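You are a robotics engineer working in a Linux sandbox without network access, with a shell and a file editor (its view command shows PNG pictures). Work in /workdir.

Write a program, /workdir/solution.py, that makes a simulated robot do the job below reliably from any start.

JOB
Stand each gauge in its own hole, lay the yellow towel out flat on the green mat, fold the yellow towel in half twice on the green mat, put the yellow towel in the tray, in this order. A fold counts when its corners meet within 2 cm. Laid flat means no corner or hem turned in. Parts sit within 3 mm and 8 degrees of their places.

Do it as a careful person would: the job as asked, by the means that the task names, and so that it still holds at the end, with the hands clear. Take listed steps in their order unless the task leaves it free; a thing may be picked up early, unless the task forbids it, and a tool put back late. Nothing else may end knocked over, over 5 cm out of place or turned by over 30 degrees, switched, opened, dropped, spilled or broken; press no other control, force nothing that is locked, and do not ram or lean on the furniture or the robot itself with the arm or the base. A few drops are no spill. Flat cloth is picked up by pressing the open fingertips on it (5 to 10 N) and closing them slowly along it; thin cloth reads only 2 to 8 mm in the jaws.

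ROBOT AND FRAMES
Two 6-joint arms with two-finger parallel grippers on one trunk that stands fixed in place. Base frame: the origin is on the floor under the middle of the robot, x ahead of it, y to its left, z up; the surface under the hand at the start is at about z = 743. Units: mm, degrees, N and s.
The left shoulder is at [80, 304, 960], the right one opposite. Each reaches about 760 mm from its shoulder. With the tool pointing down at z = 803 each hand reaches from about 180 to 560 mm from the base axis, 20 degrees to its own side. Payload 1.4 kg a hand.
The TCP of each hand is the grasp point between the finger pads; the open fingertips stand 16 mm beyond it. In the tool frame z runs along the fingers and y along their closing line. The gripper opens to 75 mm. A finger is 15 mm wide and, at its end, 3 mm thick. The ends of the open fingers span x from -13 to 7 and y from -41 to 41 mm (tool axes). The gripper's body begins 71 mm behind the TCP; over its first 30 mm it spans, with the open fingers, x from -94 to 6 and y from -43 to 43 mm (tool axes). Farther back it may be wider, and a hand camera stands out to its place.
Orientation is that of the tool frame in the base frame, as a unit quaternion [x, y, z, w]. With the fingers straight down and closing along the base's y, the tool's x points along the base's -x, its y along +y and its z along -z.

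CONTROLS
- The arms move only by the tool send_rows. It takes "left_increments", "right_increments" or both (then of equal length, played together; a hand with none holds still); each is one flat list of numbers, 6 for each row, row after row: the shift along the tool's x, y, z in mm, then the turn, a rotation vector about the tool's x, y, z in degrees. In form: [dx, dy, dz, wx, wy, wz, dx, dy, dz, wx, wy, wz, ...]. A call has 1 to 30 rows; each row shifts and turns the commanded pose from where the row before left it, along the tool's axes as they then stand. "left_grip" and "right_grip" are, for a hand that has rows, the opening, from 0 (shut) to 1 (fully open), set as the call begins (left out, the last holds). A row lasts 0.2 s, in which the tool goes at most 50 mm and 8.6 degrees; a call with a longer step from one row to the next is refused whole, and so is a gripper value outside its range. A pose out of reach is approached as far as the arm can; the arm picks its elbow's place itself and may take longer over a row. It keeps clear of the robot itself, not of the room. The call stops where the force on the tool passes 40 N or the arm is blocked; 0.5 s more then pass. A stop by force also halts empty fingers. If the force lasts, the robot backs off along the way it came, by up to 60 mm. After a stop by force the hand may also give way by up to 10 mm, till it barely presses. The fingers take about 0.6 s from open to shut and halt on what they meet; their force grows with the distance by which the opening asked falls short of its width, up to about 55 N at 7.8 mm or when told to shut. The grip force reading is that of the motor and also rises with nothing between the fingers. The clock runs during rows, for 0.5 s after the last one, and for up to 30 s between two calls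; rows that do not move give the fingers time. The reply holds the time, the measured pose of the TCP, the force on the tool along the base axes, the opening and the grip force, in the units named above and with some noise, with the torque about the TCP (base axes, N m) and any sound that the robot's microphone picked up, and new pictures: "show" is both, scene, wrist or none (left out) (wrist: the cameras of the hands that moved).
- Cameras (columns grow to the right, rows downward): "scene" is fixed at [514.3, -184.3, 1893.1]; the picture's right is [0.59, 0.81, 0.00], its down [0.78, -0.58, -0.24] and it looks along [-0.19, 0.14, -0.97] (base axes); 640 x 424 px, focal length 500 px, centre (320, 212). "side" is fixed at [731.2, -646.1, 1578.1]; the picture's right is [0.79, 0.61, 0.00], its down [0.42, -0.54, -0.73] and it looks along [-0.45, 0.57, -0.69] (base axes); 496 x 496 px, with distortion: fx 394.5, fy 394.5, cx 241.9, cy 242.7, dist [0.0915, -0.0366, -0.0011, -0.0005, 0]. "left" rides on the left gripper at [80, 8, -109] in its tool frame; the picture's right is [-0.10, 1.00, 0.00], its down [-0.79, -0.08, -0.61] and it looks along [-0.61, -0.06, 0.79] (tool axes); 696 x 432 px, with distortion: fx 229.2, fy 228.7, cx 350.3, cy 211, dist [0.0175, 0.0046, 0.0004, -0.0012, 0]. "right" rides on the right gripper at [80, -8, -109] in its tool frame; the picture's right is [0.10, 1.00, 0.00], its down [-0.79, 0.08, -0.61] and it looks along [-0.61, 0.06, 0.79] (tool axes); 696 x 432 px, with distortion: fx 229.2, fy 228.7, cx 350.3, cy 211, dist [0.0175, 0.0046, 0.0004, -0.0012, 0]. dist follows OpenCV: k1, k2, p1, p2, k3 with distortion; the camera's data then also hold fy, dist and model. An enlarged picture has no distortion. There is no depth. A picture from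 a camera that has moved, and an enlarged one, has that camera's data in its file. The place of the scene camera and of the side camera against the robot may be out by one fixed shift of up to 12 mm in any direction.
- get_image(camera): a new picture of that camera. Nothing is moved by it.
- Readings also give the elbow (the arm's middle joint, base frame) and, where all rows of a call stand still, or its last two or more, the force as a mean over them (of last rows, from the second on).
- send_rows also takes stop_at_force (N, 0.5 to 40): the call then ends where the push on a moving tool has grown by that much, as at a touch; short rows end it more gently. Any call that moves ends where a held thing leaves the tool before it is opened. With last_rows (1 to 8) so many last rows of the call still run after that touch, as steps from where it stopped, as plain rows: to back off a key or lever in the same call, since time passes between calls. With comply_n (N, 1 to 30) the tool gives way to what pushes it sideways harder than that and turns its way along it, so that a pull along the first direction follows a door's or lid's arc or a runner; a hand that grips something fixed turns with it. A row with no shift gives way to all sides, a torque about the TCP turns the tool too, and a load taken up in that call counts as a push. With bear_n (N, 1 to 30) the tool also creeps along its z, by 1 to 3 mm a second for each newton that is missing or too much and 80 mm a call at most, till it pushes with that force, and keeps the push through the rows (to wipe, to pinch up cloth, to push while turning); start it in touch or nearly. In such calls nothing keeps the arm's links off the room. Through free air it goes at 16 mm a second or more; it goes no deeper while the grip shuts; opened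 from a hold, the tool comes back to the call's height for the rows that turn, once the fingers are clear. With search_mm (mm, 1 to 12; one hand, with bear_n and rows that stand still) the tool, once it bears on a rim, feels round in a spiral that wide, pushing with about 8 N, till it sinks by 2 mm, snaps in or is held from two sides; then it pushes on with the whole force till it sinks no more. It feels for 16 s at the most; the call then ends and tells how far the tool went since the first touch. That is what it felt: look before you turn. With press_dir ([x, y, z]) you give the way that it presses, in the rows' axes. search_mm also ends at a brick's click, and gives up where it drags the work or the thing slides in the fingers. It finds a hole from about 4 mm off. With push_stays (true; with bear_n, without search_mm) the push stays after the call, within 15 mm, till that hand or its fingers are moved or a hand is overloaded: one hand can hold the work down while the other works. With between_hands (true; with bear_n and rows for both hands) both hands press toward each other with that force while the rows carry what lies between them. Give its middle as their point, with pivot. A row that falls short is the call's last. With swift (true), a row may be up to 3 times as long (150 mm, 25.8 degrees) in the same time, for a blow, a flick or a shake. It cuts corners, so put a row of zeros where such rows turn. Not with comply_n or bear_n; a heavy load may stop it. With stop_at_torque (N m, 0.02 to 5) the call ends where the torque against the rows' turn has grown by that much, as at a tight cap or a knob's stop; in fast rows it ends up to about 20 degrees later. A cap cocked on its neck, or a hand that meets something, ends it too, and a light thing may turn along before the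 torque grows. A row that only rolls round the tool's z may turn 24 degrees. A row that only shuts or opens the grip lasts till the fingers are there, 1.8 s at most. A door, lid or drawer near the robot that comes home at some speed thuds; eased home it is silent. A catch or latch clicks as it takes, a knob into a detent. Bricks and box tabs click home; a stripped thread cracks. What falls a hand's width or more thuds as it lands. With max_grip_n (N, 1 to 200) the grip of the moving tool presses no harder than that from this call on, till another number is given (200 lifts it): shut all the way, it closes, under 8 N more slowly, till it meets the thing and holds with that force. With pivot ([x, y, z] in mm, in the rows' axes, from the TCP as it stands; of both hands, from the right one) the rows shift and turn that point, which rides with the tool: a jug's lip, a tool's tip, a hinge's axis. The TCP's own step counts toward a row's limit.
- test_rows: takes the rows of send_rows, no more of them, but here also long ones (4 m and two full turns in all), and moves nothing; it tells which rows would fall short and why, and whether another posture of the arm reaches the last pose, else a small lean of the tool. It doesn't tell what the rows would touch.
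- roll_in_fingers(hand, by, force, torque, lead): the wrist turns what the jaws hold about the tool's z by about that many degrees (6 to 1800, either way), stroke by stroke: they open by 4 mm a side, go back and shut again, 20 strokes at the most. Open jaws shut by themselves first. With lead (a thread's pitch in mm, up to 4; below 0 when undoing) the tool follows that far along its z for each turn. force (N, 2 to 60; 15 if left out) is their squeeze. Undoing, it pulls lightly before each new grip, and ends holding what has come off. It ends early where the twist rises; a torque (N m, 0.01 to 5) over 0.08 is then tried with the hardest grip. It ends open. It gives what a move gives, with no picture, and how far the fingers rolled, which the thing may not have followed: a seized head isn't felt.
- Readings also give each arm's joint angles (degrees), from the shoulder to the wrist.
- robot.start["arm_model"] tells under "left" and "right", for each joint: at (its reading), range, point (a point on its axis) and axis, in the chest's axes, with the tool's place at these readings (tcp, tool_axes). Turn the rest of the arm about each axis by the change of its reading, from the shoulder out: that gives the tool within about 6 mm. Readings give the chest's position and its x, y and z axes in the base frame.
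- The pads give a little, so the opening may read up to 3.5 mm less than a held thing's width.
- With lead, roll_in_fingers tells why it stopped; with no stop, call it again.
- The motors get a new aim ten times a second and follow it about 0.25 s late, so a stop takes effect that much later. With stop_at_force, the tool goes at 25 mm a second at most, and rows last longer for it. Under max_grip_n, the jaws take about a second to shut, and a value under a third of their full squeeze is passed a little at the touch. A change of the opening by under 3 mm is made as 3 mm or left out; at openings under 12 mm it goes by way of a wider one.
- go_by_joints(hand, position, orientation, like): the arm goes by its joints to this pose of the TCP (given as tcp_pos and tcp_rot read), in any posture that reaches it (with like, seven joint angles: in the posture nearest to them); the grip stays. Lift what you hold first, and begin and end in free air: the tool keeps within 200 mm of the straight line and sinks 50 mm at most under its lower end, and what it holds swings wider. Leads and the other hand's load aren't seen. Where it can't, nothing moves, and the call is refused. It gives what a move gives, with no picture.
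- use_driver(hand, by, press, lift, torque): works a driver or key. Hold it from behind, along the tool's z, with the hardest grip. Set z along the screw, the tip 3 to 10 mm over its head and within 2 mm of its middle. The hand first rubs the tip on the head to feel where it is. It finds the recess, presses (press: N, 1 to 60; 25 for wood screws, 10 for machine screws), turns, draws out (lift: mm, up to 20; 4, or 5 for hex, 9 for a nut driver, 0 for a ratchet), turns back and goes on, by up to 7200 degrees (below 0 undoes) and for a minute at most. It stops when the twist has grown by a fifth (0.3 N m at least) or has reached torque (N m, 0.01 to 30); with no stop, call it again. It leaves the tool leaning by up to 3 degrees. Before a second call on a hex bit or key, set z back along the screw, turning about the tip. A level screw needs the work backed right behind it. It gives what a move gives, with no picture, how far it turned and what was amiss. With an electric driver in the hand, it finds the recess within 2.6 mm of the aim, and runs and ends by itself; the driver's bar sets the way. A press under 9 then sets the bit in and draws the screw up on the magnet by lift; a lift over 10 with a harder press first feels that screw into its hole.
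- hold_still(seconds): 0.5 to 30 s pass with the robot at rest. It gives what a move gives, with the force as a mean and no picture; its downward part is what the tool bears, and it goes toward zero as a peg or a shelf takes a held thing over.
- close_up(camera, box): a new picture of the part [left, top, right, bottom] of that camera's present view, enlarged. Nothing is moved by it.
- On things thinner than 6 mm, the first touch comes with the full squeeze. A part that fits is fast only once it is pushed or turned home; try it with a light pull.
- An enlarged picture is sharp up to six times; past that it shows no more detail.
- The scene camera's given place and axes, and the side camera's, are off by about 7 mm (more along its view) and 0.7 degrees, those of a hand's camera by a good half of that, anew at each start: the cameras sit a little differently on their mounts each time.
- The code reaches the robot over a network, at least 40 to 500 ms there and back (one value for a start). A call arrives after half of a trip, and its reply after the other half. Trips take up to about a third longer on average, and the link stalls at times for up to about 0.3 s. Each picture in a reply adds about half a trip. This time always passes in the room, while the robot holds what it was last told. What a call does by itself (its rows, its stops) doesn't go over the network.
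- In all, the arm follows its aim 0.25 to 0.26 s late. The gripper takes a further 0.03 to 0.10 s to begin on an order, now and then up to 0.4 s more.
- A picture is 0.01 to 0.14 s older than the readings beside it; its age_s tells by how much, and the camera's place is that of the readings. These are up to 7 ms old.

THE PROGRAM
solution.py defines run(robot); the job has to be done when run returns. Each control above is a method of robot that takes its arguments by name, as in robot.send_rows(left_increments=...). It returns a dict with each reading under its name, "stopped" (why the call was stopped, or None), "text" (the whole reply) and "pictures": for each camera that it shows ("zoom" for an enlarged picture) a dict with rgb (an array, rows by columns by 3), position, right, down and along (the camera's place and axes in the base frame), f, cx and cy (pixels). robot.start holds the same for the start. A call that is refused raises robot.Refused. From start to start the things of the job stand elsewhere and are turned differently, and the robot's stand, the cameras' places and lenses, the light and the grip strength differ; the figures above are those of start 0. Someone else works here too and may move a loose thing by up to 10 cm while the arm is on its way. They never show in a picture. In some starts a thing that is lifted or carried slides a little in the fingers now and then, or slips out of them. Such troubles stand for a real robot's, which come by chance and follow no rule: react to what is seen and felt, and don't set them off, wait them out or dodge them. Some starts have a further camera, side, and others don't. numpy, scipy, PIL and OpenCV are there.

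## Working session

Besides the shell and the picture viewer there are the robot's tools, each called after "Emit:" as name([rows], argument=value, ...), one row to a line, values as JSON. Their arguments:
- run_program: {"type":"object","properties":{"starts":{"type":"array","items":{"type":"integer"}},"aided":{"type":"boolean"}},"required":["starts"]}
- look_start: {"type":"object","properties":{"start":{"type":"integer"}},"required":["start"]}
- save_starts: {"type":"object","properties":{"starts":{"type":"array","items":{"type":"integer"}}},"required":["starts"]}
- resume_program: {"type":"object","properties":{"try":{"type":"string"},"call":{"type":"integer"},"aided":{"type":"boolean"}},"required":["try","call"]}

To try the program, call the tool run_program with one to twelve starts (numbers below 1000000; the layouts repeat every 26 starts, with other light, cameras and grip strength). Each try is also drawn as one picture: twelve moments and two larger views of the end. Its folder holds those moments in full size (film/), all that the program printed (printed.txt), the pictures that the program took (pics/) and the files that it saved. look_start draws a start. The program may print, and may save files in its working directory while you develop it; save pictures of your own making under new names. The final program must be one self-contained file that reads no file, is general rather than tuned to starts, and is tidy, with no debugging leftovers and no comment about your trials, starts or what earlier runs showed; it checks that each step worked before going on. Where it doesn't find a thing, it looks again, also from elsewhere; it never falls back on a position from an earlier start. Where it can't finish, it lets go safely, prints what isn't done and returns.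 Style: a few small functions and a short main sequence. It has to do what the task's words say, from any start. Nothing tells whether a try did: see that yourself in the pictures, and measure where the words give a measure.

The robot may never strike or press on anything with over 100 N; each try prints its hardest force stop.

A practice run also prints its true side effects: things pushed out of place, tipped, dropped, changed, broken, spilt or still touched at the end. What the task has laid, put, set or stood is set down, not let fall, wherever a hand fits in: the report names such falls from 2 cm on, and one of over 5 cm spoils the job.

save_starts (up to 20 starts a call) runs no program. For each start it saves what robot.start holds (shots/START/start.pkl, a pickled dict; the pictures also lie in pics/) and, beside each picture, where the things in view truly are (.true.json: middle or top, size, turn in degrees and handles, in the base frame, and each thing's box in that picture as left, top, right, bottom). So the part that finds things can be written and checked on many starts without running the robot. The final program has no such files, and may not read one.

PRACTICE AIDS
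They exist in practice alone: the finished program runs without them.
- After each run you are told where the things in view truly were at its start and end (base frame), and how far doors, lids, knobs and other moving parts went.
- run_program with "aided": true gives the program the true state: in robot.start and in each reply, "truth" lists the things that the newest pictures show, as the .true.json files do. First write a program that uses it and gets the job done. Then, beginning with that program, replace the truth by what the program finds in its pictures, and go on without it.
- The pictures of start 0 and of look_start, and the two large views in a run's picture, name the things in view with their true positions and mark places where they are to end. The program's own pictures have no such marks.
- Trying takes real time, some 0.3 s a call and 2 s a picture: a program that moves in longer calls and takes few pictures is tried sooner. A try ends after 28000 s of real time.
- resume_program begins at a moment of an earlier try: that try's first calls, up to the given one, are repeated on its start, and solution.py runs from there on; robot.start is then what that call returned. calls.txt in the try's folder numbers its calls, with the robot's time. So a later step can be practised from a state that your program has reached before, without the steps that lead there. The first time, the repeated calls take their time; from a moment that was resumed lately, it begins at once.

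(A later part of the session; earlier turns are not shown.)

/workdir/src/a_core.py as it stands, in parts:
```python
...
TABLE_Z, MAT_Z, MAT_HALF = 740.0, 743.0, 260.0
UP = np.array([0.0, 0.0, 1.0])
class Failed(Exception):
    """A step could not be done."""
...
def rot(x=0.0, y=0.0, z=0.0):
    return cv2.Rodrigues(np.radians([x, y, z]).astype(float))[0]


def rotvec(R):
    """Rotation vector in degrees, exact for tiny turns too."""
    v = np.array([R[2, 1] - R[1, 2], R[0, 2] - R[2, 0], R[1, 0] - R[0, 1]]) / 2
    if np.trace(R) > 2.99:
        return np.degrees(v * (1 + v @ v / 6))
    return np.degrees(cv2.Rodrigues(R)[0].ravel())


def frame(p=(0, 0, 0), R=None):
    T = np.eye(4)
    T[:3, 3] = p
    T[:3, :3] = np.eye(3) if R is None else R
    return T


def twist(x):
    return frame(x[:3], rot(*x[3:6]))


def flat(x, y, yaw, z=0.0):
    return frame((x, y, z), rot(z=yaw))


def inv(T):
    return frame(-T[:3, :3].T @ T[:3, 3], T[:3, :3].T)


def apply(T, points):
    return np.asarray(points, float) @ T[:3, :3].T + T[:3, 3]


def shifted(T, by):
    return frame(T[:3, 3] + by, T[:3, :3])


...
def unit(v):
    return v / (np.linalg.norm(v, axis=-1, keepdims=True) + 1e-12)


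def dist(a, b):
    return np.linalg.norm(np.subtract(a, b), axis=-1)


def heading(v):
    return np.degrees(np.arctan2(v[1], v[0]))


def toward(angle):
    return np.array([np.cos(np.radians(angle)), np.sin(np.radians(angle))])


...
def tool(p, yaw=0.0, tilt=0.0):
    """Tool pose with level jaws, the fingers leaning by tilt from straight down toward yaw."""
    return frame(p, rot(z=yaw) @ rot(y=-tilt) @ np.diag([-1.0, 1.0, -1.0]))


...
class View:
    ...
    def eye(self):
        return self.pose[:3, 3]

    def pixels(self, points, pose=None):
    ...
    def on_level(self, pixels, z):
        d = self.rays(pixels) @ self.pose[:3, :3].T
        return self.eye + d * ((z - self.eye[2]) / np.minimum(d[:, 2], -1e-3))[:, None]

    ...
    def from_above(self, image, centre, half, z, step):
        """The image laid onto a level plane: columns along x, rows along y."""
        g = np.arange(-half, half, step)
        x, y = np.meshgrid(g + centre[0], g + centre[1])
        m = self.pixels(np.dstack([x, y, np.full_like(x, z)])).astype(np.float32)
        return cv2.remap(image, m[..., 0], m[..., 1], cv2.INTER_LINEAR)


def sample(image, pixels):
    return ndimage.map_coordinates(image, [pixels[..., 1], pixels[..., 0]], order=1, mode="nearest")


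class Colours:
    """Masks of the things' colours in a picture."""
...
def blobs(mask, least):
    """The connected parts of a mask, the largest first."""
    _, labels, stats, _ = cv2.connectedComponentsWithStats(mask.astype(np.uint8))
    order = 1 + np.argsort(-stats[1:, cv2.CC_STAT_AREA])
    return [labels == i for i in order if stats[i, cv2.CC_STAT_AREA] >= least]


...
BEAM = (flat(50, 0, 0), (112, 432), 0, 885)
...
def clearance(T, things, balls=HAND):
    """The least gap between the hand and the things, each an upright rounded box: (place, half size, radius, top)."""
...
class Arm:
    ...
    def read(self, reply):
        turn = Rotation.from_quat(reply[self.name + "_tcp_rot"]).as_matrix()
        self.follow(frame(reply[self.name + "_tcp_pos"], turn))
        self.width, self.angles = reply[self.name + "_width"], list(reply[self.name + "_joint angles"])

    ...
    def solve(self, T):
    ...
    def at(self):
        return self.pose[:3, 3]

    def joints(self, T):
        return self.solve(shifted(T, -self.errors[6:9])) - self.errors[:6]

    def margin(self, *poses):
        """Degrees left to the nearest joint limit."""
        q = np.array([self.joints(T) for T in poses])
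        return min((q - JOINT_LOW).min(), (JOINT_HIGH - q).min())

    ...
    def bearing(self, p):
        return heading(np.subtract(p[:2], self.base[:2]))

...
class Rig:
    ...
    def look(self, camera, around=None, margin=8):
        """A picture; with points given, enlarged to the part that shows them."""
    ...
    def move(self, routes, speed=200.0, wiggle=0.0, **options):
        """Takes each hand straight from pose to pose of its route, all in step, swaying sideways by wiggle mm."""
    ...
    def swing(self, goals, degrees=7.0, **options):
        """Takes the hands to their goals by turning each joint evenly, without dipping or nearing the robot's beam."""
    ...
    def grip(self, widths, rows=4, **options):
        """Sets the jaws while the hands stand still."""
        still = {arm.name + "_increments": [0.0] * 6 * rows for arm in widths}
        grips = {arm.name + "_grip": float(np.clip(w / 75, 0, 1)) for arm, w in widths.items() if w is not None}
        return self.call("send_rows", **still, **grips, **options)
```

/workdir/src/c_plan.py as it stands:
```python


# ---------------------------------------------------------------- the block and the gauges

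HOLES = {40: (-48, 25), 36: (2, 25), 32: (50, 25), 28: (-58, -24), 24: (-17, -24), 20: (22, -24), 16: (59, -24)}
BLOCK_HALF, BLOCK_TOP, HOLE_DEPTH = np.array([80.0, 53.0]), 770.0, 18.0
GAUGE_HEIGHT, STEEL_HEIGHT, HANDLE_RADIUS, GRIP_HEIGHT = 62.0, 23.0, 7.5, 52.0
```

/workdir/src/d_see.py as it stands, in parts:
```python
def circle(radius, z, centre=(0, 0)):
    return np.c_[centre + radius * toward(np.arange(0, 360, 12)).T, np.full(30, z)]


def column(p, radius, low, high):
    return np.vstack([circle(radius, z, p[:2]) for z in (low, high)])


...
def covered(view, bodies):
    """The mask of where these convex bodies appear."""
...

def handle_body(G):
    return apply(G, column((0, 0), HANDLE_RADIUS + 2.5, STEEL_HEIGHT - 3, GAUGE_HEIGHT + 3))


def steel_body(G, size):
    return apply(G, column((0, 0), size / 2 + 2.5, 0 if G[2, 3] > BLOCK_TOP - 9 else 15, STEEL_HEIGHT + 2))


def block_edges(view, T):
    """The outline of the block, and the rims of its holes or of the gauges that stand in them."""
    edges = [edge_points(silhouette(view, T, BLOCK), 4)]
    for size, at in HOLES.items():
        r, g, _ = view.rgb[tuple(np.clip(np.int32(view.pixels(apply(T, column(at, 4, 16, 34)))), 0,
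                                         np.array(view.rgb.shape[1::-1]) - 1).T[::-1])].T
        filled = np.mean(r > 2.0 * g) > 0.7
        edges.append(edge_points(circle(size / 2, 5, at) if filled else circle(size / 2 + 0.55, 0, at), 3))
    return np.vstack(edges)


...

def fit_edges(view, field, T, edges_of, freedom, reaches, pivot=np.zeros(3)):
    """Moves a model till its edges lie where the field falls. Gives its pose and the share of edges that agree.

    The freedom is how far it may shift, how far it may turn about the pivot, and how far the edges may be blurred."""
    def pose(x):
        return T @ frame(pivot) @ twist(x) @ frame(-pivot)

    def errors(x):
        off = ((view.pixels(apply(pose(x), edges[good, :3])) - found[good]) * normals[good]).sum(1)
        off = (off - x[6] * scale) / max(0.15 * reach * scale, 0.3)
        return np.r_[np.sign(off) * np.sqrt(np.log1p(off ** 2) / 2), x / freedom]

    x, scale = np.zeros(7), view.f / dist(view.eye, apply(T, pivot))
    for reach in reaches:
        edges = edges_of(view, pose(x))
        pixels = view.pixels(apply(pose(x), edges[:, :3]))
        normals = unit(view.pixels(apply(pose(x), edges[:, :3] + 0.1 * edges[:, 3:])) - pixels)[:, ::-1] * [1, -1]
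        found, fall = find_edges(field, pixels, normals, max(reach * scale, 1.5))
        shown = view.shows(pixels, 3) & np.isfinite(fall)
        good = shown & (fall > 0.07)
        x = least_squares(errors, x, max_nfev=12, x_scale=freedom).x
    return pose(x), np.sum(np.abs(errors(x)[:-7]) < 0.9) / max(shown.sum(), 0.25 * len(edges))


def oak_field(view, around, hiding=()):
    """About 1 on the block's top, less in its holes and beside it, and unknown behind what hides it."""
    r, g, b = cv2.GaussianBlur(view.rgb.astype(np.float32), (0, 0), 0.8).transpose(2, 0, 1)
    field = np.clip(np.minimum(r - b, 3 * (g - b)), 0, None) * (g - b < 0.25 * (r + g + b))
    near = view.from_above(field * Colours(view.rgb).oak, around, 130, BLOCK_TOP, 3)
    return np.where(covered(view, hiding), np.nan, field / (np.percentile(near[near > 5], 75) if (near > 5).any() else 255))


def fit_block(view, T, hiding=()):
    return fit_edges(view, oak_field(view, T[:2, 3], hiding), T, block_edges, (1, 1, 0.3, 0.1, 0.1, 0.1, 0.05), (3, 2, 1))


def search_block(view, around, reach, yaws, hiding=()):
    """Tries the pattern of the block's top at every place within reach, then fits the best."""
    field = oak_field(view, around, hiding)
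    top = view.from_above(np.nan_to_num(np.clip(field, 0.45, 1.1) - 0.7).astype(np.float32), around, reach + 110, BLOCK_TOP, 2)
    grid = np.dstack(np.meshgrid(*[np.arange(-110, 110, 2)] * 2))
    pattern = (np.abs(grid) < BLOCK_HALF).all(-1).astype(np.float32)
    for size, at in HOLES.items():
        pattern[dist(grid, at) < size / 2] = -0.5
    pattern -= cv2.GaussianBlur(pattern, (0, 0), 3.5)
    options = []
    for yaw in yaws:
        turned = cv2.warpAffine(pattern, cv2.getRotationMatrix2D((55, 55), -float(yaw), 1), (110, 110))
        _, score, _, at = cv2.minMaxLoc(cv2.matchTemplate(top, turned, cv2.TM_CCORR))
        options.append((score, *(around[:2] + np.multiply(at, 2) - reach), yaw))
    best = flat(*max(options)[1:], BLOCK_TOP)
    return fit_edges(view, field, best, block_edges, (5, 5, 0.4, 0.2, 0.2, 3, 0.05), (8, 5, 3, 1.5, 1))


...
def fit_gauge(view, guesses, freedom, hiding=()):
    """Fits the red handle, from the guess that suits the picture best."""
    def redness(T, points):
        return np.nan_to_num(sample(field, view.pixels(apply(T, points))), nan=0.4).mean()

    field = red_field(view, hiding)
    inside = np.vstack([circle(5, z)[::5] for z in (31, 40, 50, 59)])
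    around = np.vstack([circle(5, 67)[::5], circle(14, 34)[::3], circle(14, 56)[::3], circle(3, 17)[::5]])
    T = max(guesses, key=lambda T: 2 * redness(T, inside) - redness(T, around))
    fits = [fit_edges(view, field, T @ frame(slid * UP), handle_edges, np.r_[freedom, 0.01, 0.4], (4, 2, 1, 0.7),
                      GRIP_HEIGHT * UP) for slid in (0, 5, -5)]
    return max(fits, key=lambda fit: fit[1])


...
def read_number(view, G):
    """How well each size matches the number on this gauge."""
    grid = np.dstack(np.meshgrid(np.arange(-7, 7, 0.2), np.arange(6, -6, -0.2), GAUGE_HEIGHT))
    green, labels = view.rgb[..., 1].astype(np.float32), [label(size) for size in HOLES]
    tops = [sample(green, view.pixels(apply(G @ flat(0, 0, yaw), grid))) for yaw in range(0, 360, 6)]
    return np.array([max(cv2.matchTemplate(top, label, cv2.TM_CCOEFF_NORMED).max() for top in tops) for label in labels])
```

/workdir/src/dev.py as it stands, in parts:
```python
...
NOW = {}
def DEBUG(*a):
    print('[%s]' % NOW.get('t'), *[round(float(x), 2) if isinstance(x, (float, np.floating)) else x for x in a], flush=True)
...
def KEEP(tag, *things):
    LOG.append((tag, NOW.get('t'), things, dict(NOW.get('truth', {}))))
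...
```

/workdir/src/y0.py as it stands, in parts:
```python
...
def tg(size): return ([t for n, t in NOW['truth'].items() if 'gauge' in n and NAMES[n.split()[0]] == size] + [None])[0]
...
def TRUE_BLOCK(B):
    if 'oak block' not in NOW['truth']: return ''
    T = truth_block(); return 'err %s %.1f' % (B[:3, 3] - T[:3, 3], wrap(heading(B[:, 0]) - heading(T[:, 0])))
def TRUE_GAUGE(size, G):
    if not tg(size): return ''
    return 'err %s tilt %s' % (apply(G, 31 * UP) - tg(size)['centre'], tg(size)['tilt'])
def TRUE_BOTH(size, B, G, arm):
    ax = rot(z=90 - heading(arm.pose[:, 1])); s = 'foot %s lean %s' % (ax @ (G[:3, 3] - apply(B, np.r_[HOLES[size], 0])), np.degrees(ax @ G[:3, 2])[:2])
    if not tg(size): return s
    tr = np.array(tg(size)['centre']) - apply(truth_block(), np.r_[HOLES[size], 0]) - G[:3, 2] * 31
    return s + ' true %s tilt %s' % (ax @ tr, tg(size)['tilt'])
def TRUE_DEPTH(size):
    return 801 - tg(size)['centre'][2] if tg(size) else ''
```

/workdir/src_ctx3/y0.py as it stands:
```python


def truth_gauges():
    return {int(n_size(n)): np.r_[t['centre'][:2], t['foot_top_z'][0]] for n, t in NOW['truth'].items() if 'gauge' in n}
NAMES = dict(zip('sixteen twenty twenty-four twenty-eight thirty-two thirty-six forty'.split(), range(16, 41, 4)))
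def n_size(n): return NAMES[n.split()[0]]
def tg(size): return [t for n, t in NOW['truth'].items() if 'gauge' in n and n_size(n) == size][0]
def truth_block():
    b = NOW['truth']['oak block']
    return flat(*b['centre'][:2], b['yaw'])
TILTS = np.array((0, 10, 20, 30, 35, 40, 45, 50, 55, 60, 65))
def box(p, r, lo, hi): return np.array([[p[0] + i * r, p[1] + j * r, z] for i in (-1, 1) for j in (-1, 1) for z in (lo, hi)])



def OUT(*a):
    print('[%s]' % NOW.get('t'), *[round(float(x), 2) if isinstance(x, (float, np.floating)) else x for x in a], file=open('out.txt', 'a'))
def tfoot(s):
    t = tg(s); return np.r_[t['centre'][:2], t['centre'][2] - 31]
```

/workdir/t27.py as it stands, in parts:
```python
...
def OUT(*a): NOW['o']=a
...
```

View /workdir/v/a.png

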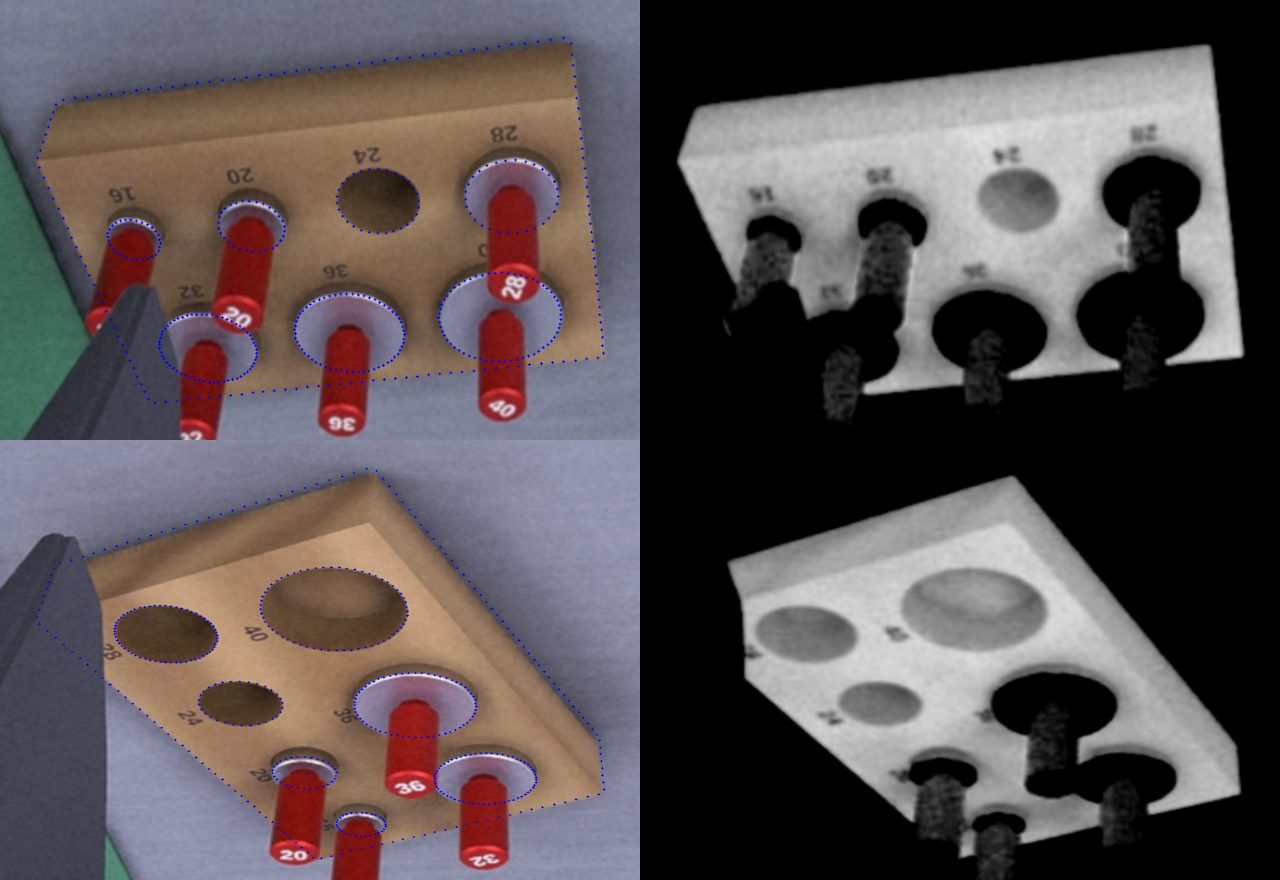

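```bash
cd /workdir; python3 - <<'E'
s=open('src/d_see.py').read()
s=s.replace('''def fit_edges(view, field, T, edges_of, freedom, reaches, pivot=np.zeros(3)):
    """Moves a model till its edges lie where the field falls. Gives its pose and the share of edges that agree.

    The freedom is how far it may shift, how far it may turn about the pivot, and how far the edges may be blurred."""
    def pose(x):
        return T @ frame(pivot) @ twist(x) @ frame(-pivot)

    def errors(x):
        off = ((view.pixels(apply(pose(x), edges[good, :3])) - found[good]) * normals[good]).sum(1)
        off = (off - x[6] * scale) / max(0.15 * reach * scale, 0.3)
        return np.r_[np.sign(off) * np.sqrt(np.log1p(off ** 2) / 2), x / freedom]
''','''def fit_edges(view, field, T, edges_of, freedom, reaches, within, pivot=np.zeros(3)):
    """Moves a model till its edges lie where the field falls. Gives its pose and the share of edges within so many mm.

    The freedom is how far it may shift, how far it may turn about the pivot, and how far the edges may be blurred."""
    def pose(x):
        return T @ frame(pivot) @ twist(x) @ frame(-pivot)

    def gaps(x):
        return ((view.pixels(apply(pose(x), edges[good, :3])) - found[good]) * normals[good]).sum(1) / scale - x[6]

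    def errors(x):
        off = gaps(x) / max(0.15 * reach, 0.3 / scale)
        return np.r_[np.sign(off) * np.sqrt(np.log1p(off ** 2) / 2), x / freedom]
''')
s=s.replace("np.sum(np.abs(errors(x)[:-7]) < 0.9) / max(","np.sum(np.abs(gaps(x)) < max(within, 0.6 / scale)) / max(")
s=s.replace('''    near = view.from_above(field * Colours(view.rgb).oak, around, 130, BLOCK_TOP, 3)
    return np.where(covered(view, hiding), np.nan, field / (np.percentile(near[near > 5], 75) if (near > 5).any() else 255))
''','''    colours = Colours(view.rgb)
    near = view.from_above(field * colours.oak, around, 130, BLOCK_TOP, 3)
    hidden = covered(view, hiding) | ndimage.binary_dilation(ndimage.binary_fill_holes(colours.red), iterations=2)
    return np.where(hidden, np.nan, field / (np.percentile(near[near > 5], 75) if (near > 5).any() else 255))
''')
s=s.replace('''    return fit_edges(view, oak_field(view, T[:2, 3], hiding), T, block_edges, (1, 1, 0.3, 0.1, 0.1, 0.1, 0.05), (3, 2, 1))
''','''    field = oak_field(view, T[:2, 3], hiding)
    return fit_edges(view, field, T, block_edges, (1, 1, 0.3, 0.1, 0.1, 0.1, 0.05), (3, 2, 1), 1)
''')
s=s.replace("(8, 5, 3, 1.5, 1))","(8, 5, 3, 1.5, 1), 1)")
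s=s.replace('''(4, 2, 1, 0.7),
                      GRIP_HEIGHT * UP)''','''(4, 2, 1, 0.7),
                      0.25, GRIP_HEIGHT * UP)''')
s=s.replace('''        r, g, _ = view.rgb[tuple(np.clip(np.int32(view.pixels(apply(T, column(at, 4, 16, 34)))), 0,
                                         np.array(view.rgb.shape[1::-1]) - 1).T[::-1])].T
        filled = np.mean(r > 2.0 * g) > 0.7
''','''        handle = view.pixels(apply(T, column(at, 4, 16, 34)))
        filled = np.mean(sample(view.rgb[..., 0], handle) > 2.0 * sample(view.rgb[..., 1], handle)) > 0.7
''')
s=s.replace('''def handle_body(G):''','''def finger_bodies(arm):
    corners = [(x, arm.width / 2 + y, z) for y in (-1, 5) for x, z in ((-14, 18), (9, 18))]
    corners += [(x, arm.width / 2 + y, -71) for y in (-1, 32) for x in (-60, 10)]
    return [apply(arm.pose, np.multiply(corners, (1, side, 1))) for side in (1, -1)]


def handle_body(G):''')
open('src/d_see.py','w').write(s)
E
cat > src/e_gauges.py <<'E'


# ---------------------------------------------------------------- finding the block and the gauges

class Bench:
    """What is known of the block and the gauges: the pose of the block's top, and of each gauge's foot."""

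    def __init__(self):
        self.block, self.gauges = None, {}

    def hole(self, size, depth=0.0):
        return apply(self.block, np.r_[HOLES[size], -depth])

    def seated(self, size):
        return dist(self.gauges[size][:3, 3], self.hole(size, HOLE_DEPTH)) < 5

    def others(self, size):
        return [(other, G) for other, G in self.gauges.items() if other != size]

    def things(self, but=None):
        """What is in the hand's way."""
        things = [(flat(0, 0, 0), (2000, 2000), 0, TABLE_Z - 5), (self.block, BLOCK_HALF, 0, BLOCK_TOP), BEAM[:2] + (10, 892)]
        for size, G in self.others(but):
            for z, radius in ((0, size / 2), (STEEL_HEIGHT, size / 2), (GAUGE_HEIGHT, HANDLE_RADIUS)):
                p = apply(G, z * UP)
                things.append((flat(p[0], p[1], 0), (0, 0), radius, p[2] + radius * np.hypot(*G[2, :2])))
        return things

    def handles(self, but=None):
        return [handle_body(G) for _, G in self.others(but)]


def upright(G):
    return G[2, 2] > 0.99


def spread(G, reach, step):
    return [shifted(G, (x, y, 0)) for x in range(-reach, reach + 1, step) for y in range(-reach, reach + 1, step)]


def at_height(view, G, z):
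    """The gauge moved along the line of sight till its foot is at this height."""
    sight = apply(G, GRIP_HEIGHT * UP) - view.eye
    return shifted(G, sight * (z - G[2, 3]) / sight[2])


def ground(rig, p):
    return MAT_Z if np.abs(p[:2] - rig.mat[:2]).max() < MAT_HALF else TABLE_Z


def over_bench(rig, view, mask, z=TABLE_Z + 45):
    """The parts of a mask that lie over the table to the left of the mat's middle, each with its place."""
    for part in blobs(mask, 20):
        p = view.on_level(np.argwhere(part).mean(0)[::-1], z)[0]
        if abs(p[0] - rig.mat[0]) < MAT_HALF + 80 and 50 < p[1] - rig.mat[1] < 750:
            yield part, p


def find_block(rig, view):
    for _, p in list(over_bench(rig, view, ndimage.binary_opening(Colours(view.rgb).oak)))[:3]:
        zoom = rig.look("left", column(p, 125, BLOCK_TOP, BLOCK_TOP))
        block, share = search_block(zoom, p, 70, range(0, 360, 4), finger_bodies(rig.left))
        KEEP('block', zoom, block); OUT('block', share, block[:3, 3], heading(block[:, 0]), TRUE_BLOCK(block))
        if share > 0.55:
            return block


def on_its_support(rig, view, G, size, bench):
    """Where on the line of sight the gauge can stand: in a hole, on the block or beside it."""
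    sight = unit(apply(G, GRIP_HEIGHT * UP) - view.eye)
    for hole in sorted(HOLES, key=lambda hole: hole != size):
        foot = bench.hole(hole, HOLE_DEPTH)
        if np.linalg.norm(np.cross(foot + GRIP_HEIGHT * UP - view.eye, sight)) < (4.5 if hole == size else 2.5):
            return frame(foot)
    beside = at_height(view, G, TABLE_Z)[:3, 3]
    on_block = (np.abs(apply(inv(bench.block), beside)[:2]) < BLOCK_HALF).all()
    return frame(at_height(view, G, BLOCK_TOP if on_block else ground(rig, beside))[:3, 3])


def find_gauges(rig, view, bench):
    """Looks closely at each red thing that is not known yet, and reads its number. Gives the places of the rest."""
    red, rest = Colours(view.rgb).red & ~covered(view, bench.handles()), []
    while any(over_bench(rig, view, red)):
        part, p = next(over_bench(rig, view, red))
        zoom = rig.look("left", column(p, 30, TABLE_Z + 10, TABLE_Z + 85))
        G, share = fit_gauge(zoom, spread(flat(p[0], p[1], 0, TABLE_Z), 24, 3), (5, 5, 6, 0.3, 0.3),
                             bench.handles() + finger_bodies(rig.left))
        scores = read_number(zoom, G)
        size, handle = list(HOLES)[scores.argmax()], covered(view, [handle_body(G)])
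        KEEP('gauge', size, zoom, G)
        OUT('gauge', size, share, scores.max(), G[:3, 3], TRUE_GAUGE(size, on_its_support(rig, zoom, G, size, bench)))
        if share > 0.4 and scores.max() > 0.76 and size not in bench.gauges and (handle & part).any():
            bench.gauges[size] = on_its_support(rig, zoom, G, size, bench)
            red &= ~ndimage.binary_dilation(handle)
        else:
            rest.append(view.on_level(np.argwhere(part).mean(0)[::-1], TABLE_Z + 15)[0])
            red &= ~part
    return rest


def turned_to(G, middle, axis):
    """The gauge with the middle of its handle at this point and its top pointing along the axis."""
    R = Rotation.align_vectors([axis], [G[:3, 2]])[0].as_matrix() @ G[:3, :3]
    return frame(middle - 44 * R[:, 2], R)


def triangulated(G, views, poses, weights=(1, 1)):
    """The gauge moved to where the lines of sight to its handle meet; an upright one stays upright."""
    ends = []
    for z in (28, 60):
        sights = [unit(apply(pose, z * UP) - view.eye) for view, pose in zip(views, poses)]
        across = [weight * (np.eye(3) - np.outer(sight, sight)) for weight, sight in zip(weights, sights)]
        ends.append(np.linalg.solve(sum(across), sum(A @ view.eye for A, view in zip(across, views))))
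    return turned_to(G, np.mean(ends, axis=0), UP if upright(G) else ends[1] - ends[0])


def find_fallen(rig, bench, p):
    """The pose of a gauge that lies or leans near p, from two close views; None if there is no such gauge."""
    arm, views, poses = rig.left, [], []
    for side in (1, -1):
        over = p[:2] + np.array([0, side * 45]) @ rot(z=-arm.bearing(p))[:2, :2]
        over = arm.base[:2] + unit(over - arm.base[:2]) * np.clip(dist(over, arm.base[:2]) - 10, 230, 520)
        rig.swing({arm: arm.upright(np.r_[over, 900], arm.bearing(p))}, grips={arm: 75})
        view = rig.look("left", column(p, 65, TABLE_Z, BLOCK_TOP + 20))
        parts = blobs(Colours(view.rgb).red & ~covered(view, bench.handles()), 200)
        if not parts:
            return None
        middle = view.on_level(np.argwhere(parts[0]).mean(0)[::-1], p[2])[0]
        guesses = [[turned_to(frame(), middle, np.r_[toward(a + b), 0]) for b in range(0, 60, 10)] for a in range(0, 360, 60)]
        views.append(view)
        poses.append(max((fit_gauge(view, some, (4, 4, 4, 10, 10), bench.handles()) for some in guesses),
                         key=lambda fit: fit[1])[0])
    for _ in range(3):
        G = triangulated(poses[0], views, poses)
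        poses, shares = zip(*(fit_gauge(view, [G], (1.5, 1.5, 1.5, 2, 2), bench.handles()) for view in views))
    for view in views: KEEP('fallen', view, G)
    OUT('fallen', np.array(shares), apply(G, 31 * UP), G[:3, 2], [(t['centre'], t['tilt'], t['yaw']) for n, t in NOW['truth'].items() if t.get('tilt', 0) > 5])
    return G if min(shares) > 0.45 and not upright(G) else None


def survey(rig):
    """Looks over the bench from one place after another till the block and all the gauges are found."""
    bench, arm, odd = Bench(), rig.left, []
    near, middle = rig.mat[0] - MAT_HALF, rig.mat[1] + 430
    for k, (x, y, z, yaw, tilt) in enumerate(((80, 0, 1010, 0, 0), (190, 0, 1000, 0, 20), (130, -130, 980, 35, 15),
                                              (130, 100, 980, -30, 15), (250, -20, 960, 0, 35), (50, -60, 960, 20, 0))):
        rig.swing({arm: arm.upright((near + x, middle + y, z), yaw, tilt)}, grips={arm: 75})
        view = rig.look("left")
        KEEP('survey', view)
        if bench.block is None:
            bench.block = find_block(rig, view)
        if bench.block is not None:
            odd = find_gauges(rig, view, bench) + odd
        while k >= 2 and odd and len(bench.gauges) < len(HOLES):
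            p = odd.pop()
            odd = [other for other in odd if dist(other, p) > 25]
            G = find_fallen(rig, bench, p)
            if G is not None:
                missing = [size for size in HOLES if size not in bench.gauges]
                bench.gauges[min(missing, key=lambda size: abs(TABLE_Z + size / 2 - G[2, 3]))] = G
        if len(bench.gauges) == len(HOLES):
            break
    if bench.block is None:
        raise Failed("the block was not found")
    return bench


# ---------------------------------------------------------------- planning the hand's poses

SIGHT = np.array([(80 * t, 8 * t, -109 * t, 8) for t in np.arange(0.2, 0.9, 0.1)])
TIP_CORNERS = np.array([(x, y, 16) for x in (-13, 7) for y in (-18, 18)])


def above(arm, T, z):
    """The pose over T at this height, drawn back as far as the arm's reach demands."""
    back = -np.r_[toward(arm.bearing(T[:3, 3])), 0]
    poses = [shifted(T, (z - T[2, 3]) * UP + by * back) for by in range(0, 30, 4)]
    return max(poses, key=lambda T: min(arm.margin(T), 8))


def off_table(T):
    """The pose drawn back along the fingers till their tips are clear of the table."""
    return T @ frame(max(MAT_Z - 1 - apply(T, TIP_CORNERS)[:, 2].min(), 0) / T[2, 2] * UP)


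def room(arm, T, things):
    """How easily the hand gets to this pose and up from it: 10 at best, and below 0 it doesn't."""
    spare = min(arm.margin(T, shifted(T, 35 * UP)) - 1, 10)
    if spare < 0:
        return spare - 15
    return min(spare, 2 * clearance(T, things) - 8, max(clearance(T, things[1:], SIGHT), 0) + 5)


def best_of(arm, poses, things, also=lambda T: T):
    """The easiest of these poses for the hand, with its worth."""
    worths = [min(room(arm, T, things), room(arm, also(T), things)) - np.abs(arm.joints(T)[4:]).sum() / 80 for T in poses]
    return max(worths), poses[int(np.argmax(worths))]


def grips_on(G, tilt):
    """The ways to hold a gauge by its handle at this angle to it."""
    poses = [G @ tool(GRIP_HEIGHT * UP, yaw, tilt) for yaw in range(0, 360, 10)]
    return [off_table(T) for T in poses if T[2, 2] < -0.3 and dist(off_table(T)[:3, 3], T[:3, 3]) < 13.5]


def leaning(T, way):
    """Where the hand is while the gauge that it would seat from T leans on the hole's rim."""
    foot = T[:3, 3] - GRIP_HEIGHT * UP
    return frame(foot + HOLE_DEPTH * UP, rot(*(9 * way * T[:3, 1]))) @ frame(-foot) @ T


def plan_seating(arm, bench, size):
    """Poses of one tilt for taking a standing gauge and for seating it, and which way it is to lean at the rim.

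    Gives None if the gauge had better be moved to a free place first."""
    things, options = bench.things(but=size), []
    for tilt in (0, 10, 20, 30, 35, 40, 45, 50, 55):
        taking, take = best_of(arm, grips_on(bench.gauges[size], tilt), things)
        for way in (1, -1):
            seats = grips_on(frame(bench.hole(size, HOLE_DEPTH)), tilt)
            seating, seat = best_of(arm, seats, things, lambda T: leaning(T, way))
            less = abs(tilt - 30) / 12 + BACK * (way < 0)
            options.append((min(taking, seating) - less, seating - less, take, seat, way))
    best = max(options, key=lambda option: option[0])
    OUT('worth', best[0], max(option[1] for option in options), 'tilt', np.degrees(np.arccos(-best[2][2, 2])), best[4])
    return best[2:] if best[0] > min(max(option[1] for option in options) - 4, 0) else None


def free_places(rig, bench, size):
    """For a near, a middling and a far reach, the place on the table that is clearest of everything."""
    for reach in (340, 420, 500):
        places = [np.r_[rig.left.base[:2] + reach * toward(a), 0] for a in range(-50, 41, 4)]
        places = [p for p in places if 150 < p[1] - rig.mat[1] < 520 and abs(p[1] - rig.mat[1] - MAT_HALF) > 30
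                  and p[0] > rig.mat[0] - MAT_HALF + 50]
        gaps = [clearance(frame(p + 750 * UP), bench.things(but=size)[1:], np.zeros((1, 4))) for p in places]
        if places and (max(gaps) > 45 or reach == 420):
            p = places[int(np.argmax(gaps))]
            yield p + ground(rig, p) * UP


def plan_aside(rig, bench, size, held, places):
    """Where to set a held gauge down: upright if the grip allows, else lying with its top toward the robot."""
    arm, things = rig.left, bench.things(but=size)
    worth, T = best_of(arm, [flat(*p[:2], yaw, p[2]) @ inv(held) for p in places for yaw in range(0, 360, 15)], things)
    if worth > 0:
        return worth, T
    tops = [(p, arm.bearing(p) + 180 + turn) for p in places[:2] for turn in (-80, -40, 0, 40, 80)]
    lying = [flat(*p[:2], yaw, p[2] + size / 2) @ twist([0, 0, 0, 0, 90, 0]) for p, yaw in tops]
    poses = [G @ flat(0, 0, roll) @ inv(held) for G in lying for roll in range(0, 360, 10)]
    other, U = best_of(arm, [U for U in poses if U[2, 2] < -0.5] + [T], things)
    return (worth, T) if other < worth + 3 else (min(other, 0) - 1, U)


def plan_righting(rig, bench, size):
    """The pose for taking a gauge so that it can be set down in the best way."""
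    G, places, options = bench.gauges[size], list(free_places(rig, bench, size)), []
    for tilt in (0, 20, 35, 45, 55, 60, 75, 90, 110, 130, -35, -45, -55, -60, -75, -90, -110, -130):
        if grips_on(G, tilt):
            worth, T = best_of(rig.left, grips_on(G, tilt), bench.things(but=size))
            options.append((min(worth, plan_aside(rig, bench, size, inv(T) @ G, places)[0]) if worth > -3 else worth, T))
    OUT('righting', np.array([o[0] for o in options]))
    worth, T = max(options, key=lambda option: option[0])
    if worth < -12:
        raise Failed(f"gauge {size} is out of reach")
    return T


# ---------------------------------------------------------------- moving the gauges

def take_gauge(rig, bench, size, T):
    """Takes the gauge by its handle and lifts it."""
    arm, G, others = rig.left, bench.gauges[size], bench.handles(but=size)
    grip, sway, arm.command = inv(G) @ T, (0.3, 0.3) if upright(G) else (2, 2), None
    rig.swing({arm: above(arm, T, max(T[2, 3] + 75, 865))}, grips={arm: 42 if upright(G) else 32})
    over = rig.look("left", column(apply(G, 40 * UP), 40, G[2, 3], apply(G, GAUGE_HEIGHT * UP)[2]))
    seen, share = fit_gauge(over, spread(G, 15, 3), (5, 5, 2.5, *sway), others)
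    G = turned_to(G, apply(at_height(over, seen, G[2, 3]), 44 * UP), G[:3, 2])
    KEEP('over', size, over, seen); OUT('over', share, TRUE_GAUGE(size, G))
    if share < 0.45:
        raise Failed(f"gauge {size} is no longer where it was seen")
    for speed in (100, 40, 40, 40):
        rig.move({arm: [off_table(G @ grip)]}, speed)
        view = rig.look("left", apply(G, column((0, 0), 20, 15, 72)))
        guesses = [near for z in (-3, 0, 3) for near in spread(shifted(G, z * UP), 6, 3)]
        found, share = fit_gauge(view, guesses, (3, 3, 3, *sway), others + finger_bodies(arm))
        if share > 0.5:
            G = triangulated(G, (over, view), (seen, found), (0.1, 1))
        KEEP('around', size, view, found); OUT(' around', share, TRUE_GAUGE(size, G), 'mono', TRUE_GAUGE(size, found)[4:-7], 'off', off_table(G @ grip)[:3, 3] - arm.at)
        if dist(off_table(G @ grip)[:3, 3], arm.at) < 3:
            break
    held = inv(arm.pose) @ G
    held[1, 3] -= apply(held, GRIP_HEIGHT * UP)[1]
    rig.grip({arm: 0}, 1, max_grip_n=200)
    OUT(' width', arm.width)
    if not 11 < arm.width < 17:
        raise Failed(f"the fingers missed gauge {size}")
    arm.held, arm.load = held, 0.1 + size ** 2 / 720
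    rig.move({arm: [above(arm, arm.pose, 885)]}, 150, rest=0)


def let_go(rig):
    """Opens the fingers and draws the hand up."""
    arm = rig.left
    rig.grip({arm: 32}, 1)
    arm.held, arm.load = None, 0.0
    rig.move({arm: [above(arm, arm.pose, max(arm.at[2] + 30, 875))]}, 150, rest=0)


def see_held(arm, view, hiding):
    """Corrects the pose of the gauge in the hand, which may have slid or turned about the pads."""
    G, hiding = arm.pose @ arm.held, hiding + finger_bodies(arm)
    found, share = fit_gauge(view, [G], (0.4, 0.4, 1.5, 0.2, 0.2), hiding)
    if share < 0.6:
        slides = [arm.pose @ twist([x, 0, z, 0, turn, 0]) @ arm.held for x in (-6, 0, 6) for z in (-6, 0, 6)
                  for turn in range(-15, 16, 5)]
        again, better = fit_gauge(view, slides, (2, 2, 2, 3, 3), hiding)
        OUT('  slid?', share, better, (inv(arm.pose) @ again - arm.held)[:3, 3], rotvec(again[:3, :3] @ G[:3, :3].T))
        found, share = (again, better) if better > share + 0.15 else (found, share)
    if share > 0.35:
        arm.held = inv(arm.pose) @ found
    return share


def set_aside(rig, bench, size):
    arm = rig.left
    rig.move({arm: [above(arm, arm.pose, max(arm.at[2], 900))]}, 100)
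    see_held(arm, rig.look("left", apply(arm.pose @ arm.held, column((0, 0), 25, 10, 72))), [])
    _, T = plan_aside(rig, bench, size, arm.held, list(free_places(rig, bench, size)))
    rig.swing({arm: above(arm, T, 900)})
    rig.move({arm: [shifted(T, 12 * UP)]}, 100)
    arm.load = -1.0
    rig.move({arm: [shifted(T, -3 * UP)]}, 15, pressing=True)
    OUT('aside', arm.at - T[:3, 3], (T @ arm.held)[:3, 2], tg(size) and (tg(size)['centre'], tg(size)['tilt']))
    let_go(rig)


def see_gauge_and_hole(rig, bench, size, search=False):
    """Places the block and the gauge in the hand from one picture."""
    arm = rig.left
    view = rig.look("left", np.vstack([column(bench.hole(size), 55, BLOCK_TOP, BLOCK_TOP),
                                       apply(arm.pose @ arm.held, circle(12, 70))]))
    was = arm.held; gshare = see_held(arm, view, [])
    hiding = finger_bodies(arm) + [steel_body(G, other) for other, G in bench.others(size) + [(size, arm.pose @ arm.held)]
                                   if abs(G[2, 3] - BLOCK_TOP + HOLE_DEPTH) > 6 or other == size]
    block, share = (search_block(view, bench.block[:2, 3], 14, [heading(bench.block[:, 0])], hiding) if search
                    else fit_block(view, bench.block, hiding))
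    KEEP('both', size, view, block, arm.pose @ arm.held); OUT('  both', share, gshare, TRUE_BOTH(size, block, arm.pose @ arm.held, rig.left), 'moved', (inv(was) @ arm.held)[:3, 3])
    if share > 0.5:
        for other, G in bench.others(size):
            if bench.seated(other):
                bench.gauges[other] = block @ inv(bench.block) @ G
        bench.block = block
    elif search:
        raise Failed("the block is no longer where it was seen")


def seat_gauge(rig, bench, size, yaw, way):
    """Sets the gauge's leading edge into its hole, feels it forward and stands it up. Tells whether it went in."""
    arm, ahead, weight = rig.left, way * np.r_[toward(yaw), 0], rig.left.load
    lean = 0.6 * np.degrees(np.arccos(size / (size + 1)))

    def hand(offset, lean):
        axis = unit(bench.block[:3, 2] + np.tan(np.radians(lean)) * ahead)
        side = unit(np.cross(axis, ahead))
        G = frame(bench.hole(size) + offset, np.c_[np.cross(side, axis), side, axis])
        return G @ flat(0, 0, 90 * way - heading(arm.held[1])) @ inv(arm.held)

    rig.move({arm: [hand(20 * UP - 12 * way * ahead, lean)]}, 100)
    see_gauge_and_hole(rig, bench, size)
    for k in range(4):
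        T, foot = hand(-4 * ahead, lean), arm.held[:3, 3]
        hover = shifted(T, 4 * UP - 6 * unit(apply(T, foot) - apply(T, arm.mount[:3, 3])))
        off = apply(hover, foot) - apply(arm.pose, foot)
        if k and abs(off @ np.cross(UP, ahead)) < 1.5 and np.linalg.norm(off) < 4.5:
            break
        rig.move({arm: [hover]}, 40)
        see_gauge_and_hole(rig, bench, size)
    rig.move({arm: [hand(-4 * ahead, lean), hand(-4 * ahead - 5 * UP, lean)]}, 15, pressing=True, rest=0)
    rig.move({arm: [hand(4 * ahead - 10 * UP, lean)]}, 4, wiggle=1.0, pressing=True, rest=0)
    arm.load = -1.5
    rig.move({arm: [hand(ahead - 14 * UP, lean / 3), hand(-22 * UP, 0)]}, 15, wiggle=1.0, pressing=True)
    arm.load = weight
    see_gauge_and_hole(rig, bench, size)
    depth = (bench.hole(size) - apply(arm.pose, arm.held[:3, 3]))[2]
    OUT('RESULT', size, 'depth', depth, 'true', TRUE_DEPTH(size), 'looks', k)
    return depth > 11


def move_gauge(rig, bench, size, plan):
    """Brings one gauge into its hole."""
    arm = rig.left
    OUT('GAUGE', size)
    take, seat, way = plan
    take_gauge(rig, bench, size, take)
    for _ in range(3):
        rig.swing({arm: above(arm, seat, 876)})
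        see_gauge_and_hole(rig, bench, size, search=True)
        if seat_gauge(rig, bench, size, heading(seat[:, 1]) - 90, way):
            bench.gauges[size] = frame(bench.hole(size, HOLE_DEPTH))
            return let_go(rig)
        rig.move({arm: [above(arm, arm.pose, arm.at[2] + 25)]}, 50, rest=0)
    raise Failed(f"gauge {size} would not go into its hole")


def draw_block_nearer(rig, bench):
    """If the farthest hole is beyond easy reach, hooks the shut fingers into the middle hole and pulls a little."""
    arm = rig.left
    far = max((bench.hole(size, HOLE_DEPTH) for size in HOLES), key=lambda p: dist(p[:2], arm.base[:2]))
    if arm.margin(tool(far + GRIP_HEIGHT * UP, arm.bearing(far), 50)) > 8:
        return
    back = -np.r_[toward(arm.bearing(far)), 0]
    T = arm.upright(bench.hole(36, -4) + 4 * back, arm.bearing(far), 35)
    rig.swing({arm: above(arm, T, 870)}, grips={arm: 0})
    rig.move({arm: [shifted(T, 20 * UP)]}, 100)
    rig.move({arm: [T, shifted(T, 52 * back)]}, 30, pressing=True)
    rig.move({arm: [shifted(T, 44 * back + 10 * UP), shifted(T, 44 * back + 100 * UP)]}, 60, rest=0)
    OUT('DRAWN', bench.block[:3, 3], NOW['truth'].get('oak block'))


def stand_gauges(rig):
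    """Stands each gauge in its hole, the farthest hole first, and looks the bench over again after any trouble."""
    arm, bench = rig.left, survey(rig)
    if draw_block_nearer(rig, bench):
        bench = survey(rig)
    for _ in range(14):
        loose = [size for size in bench.gauges if not bench.seated(size)]
        askew = [size for size in loose if not upright(bench.gauges[size]) or bench.gauges[size][2, 3] > TABLE_Z + 6]
        OUT('SURVEY', sorted(bench.gauges), 'loose', loose, 'askew', askew)
        if not loose and len(bench.gauges) == len(HOLES):
            return
        try:
            for size in askew[:1] or sorted(loose, key=lambda size: -dist(bench.hole(size)[:2], arm.base[:2])):
                plan = None if askew else plan_seating(arm, bench, size)
                if plan is None:
                    take_gauge(rig, bench, size, plan_righting(rig, bench, size))
                    set_aside(rig, bench, size)
                    break
                move_gauge(rig, bench, size, plan)
        except Failed as trouble:
            DEBUG('TROUBLE', str(trouble)[:70]); OUT('TROUBLE', str(trouble)[:70], arm.width, tg(size) and (tg(size)['centre'], tg(size)['tilt']))
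            KEEP('trouble', size, rig.look('left'))
            if arm.held is not None and arm.width > 9:
                set_aside(rig, bench, size)
            else:
                let_go(rig)
        bench = survey(rig)
    raise Failed("not all the gauges stand in their holes")
E
python3 - <<'E'
s=open('/workdir/src/e_gauges.py').read()
s=s.replace('''50)) > 8:
        return
''','''50)) > 8:
        return False
''').replace('''NOW['truth'].get('oak block'))
''','''NOW['truth'].get('oak block'))
    return True
''')
open('/workdir/src/e_gauges.py','w').write(s)
E
echo "BACK = -0.3" >> src/y0.py; timeout 550 python3 t27.py 0 2 3 4 5 7 9 10 12 16 18 20; python3 -c "import scipy; print(scipy.__version__)"
```

```text
0 16:10/30b 32:10/30b 20:4/0 36:10/30b 24:-11/0b STAGE(10) 28:10/30b 40:9/30b 7 6
2 40:9/30b 28:10/30b 24:-12/40b STAGE(10) 36:10/30b 20:10/30b 32:10/30b 16:10/30b 8 6
3 16:10/30b 20:6/40b 24:9/35b 28:10/30b 32:10/30b 36:10/30b 40:10/30b 5 5
4 28:8/55b 40:9/50b 24:9/45b 36:9/40b 20:10/35b 32:10/30b 16:10/30b 5 4
5 16:9/35b 20:9/35b 32:10/30b 24:10/30b 36:10/30b 28:10/30b 40:10/30b 8 5
7 16:9/40b 32:10/35b 20:10/30b 36:10/30b 24:10/30b 40:10/30b 28:10/30b 7 5
9 28:9/40b 40:10/35b 24:10/30b 36:10/30b 20:9/30b 16:10/30b 32:9/30b 8 5
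10 16:10/30b 32:8/10b 20:10/30b 36:-9/0b STAGE(10) 24:10/30b 40:10/30b 28:10/30b 8 7
12 16:9/40b 32:10/35b 20:10/35b 24:10/30b 36:10/30b 28:10/30b 40:10/30b 6 5
16 28:9/45b 24:10/35b 40:10/35b 20:10/30b 36:10/30b 16:10/30b 32:10/30b 6 5
18 16:8/45b 32:9/45b 20:9/40b 36:9/35b 24:10/30b 40:10/30b 28:10/30b 5 5
20 16:-42/55b 32:2/55b 20:7/55b 36:9/45b 24:9/45b 28:10/35b 40:10/35b 5 4
1.16.1
```

```bash
cd /workdir; ./build.sh a_core.py b_calib.py c_plan.py d_see.py e_gauges.py dev.py y0.py z3.py; cat > res.sh <<'E'
#!/bin/bash
for r in runs/$1_*; do echo -n "${r#*_}: "; grep -E "worth|RESULT|TROUBLE|aside|slid|DRAWN" $r/out.txt | awk '/worth/{t=$7" "$8} /RESULT/{printf "%s(%s):%.0f/%.0f l%s  ", $4,t,$6,$8,$10} /TROUBLE/{printf "TROUBLE@%s ", $1} /aside/{printf "aside "} /slid/{printf "slid? "} /DRAWN/{printf "drawn "}'; echo; done
E
chmod +x res.sh
```

```text
(no output)
```

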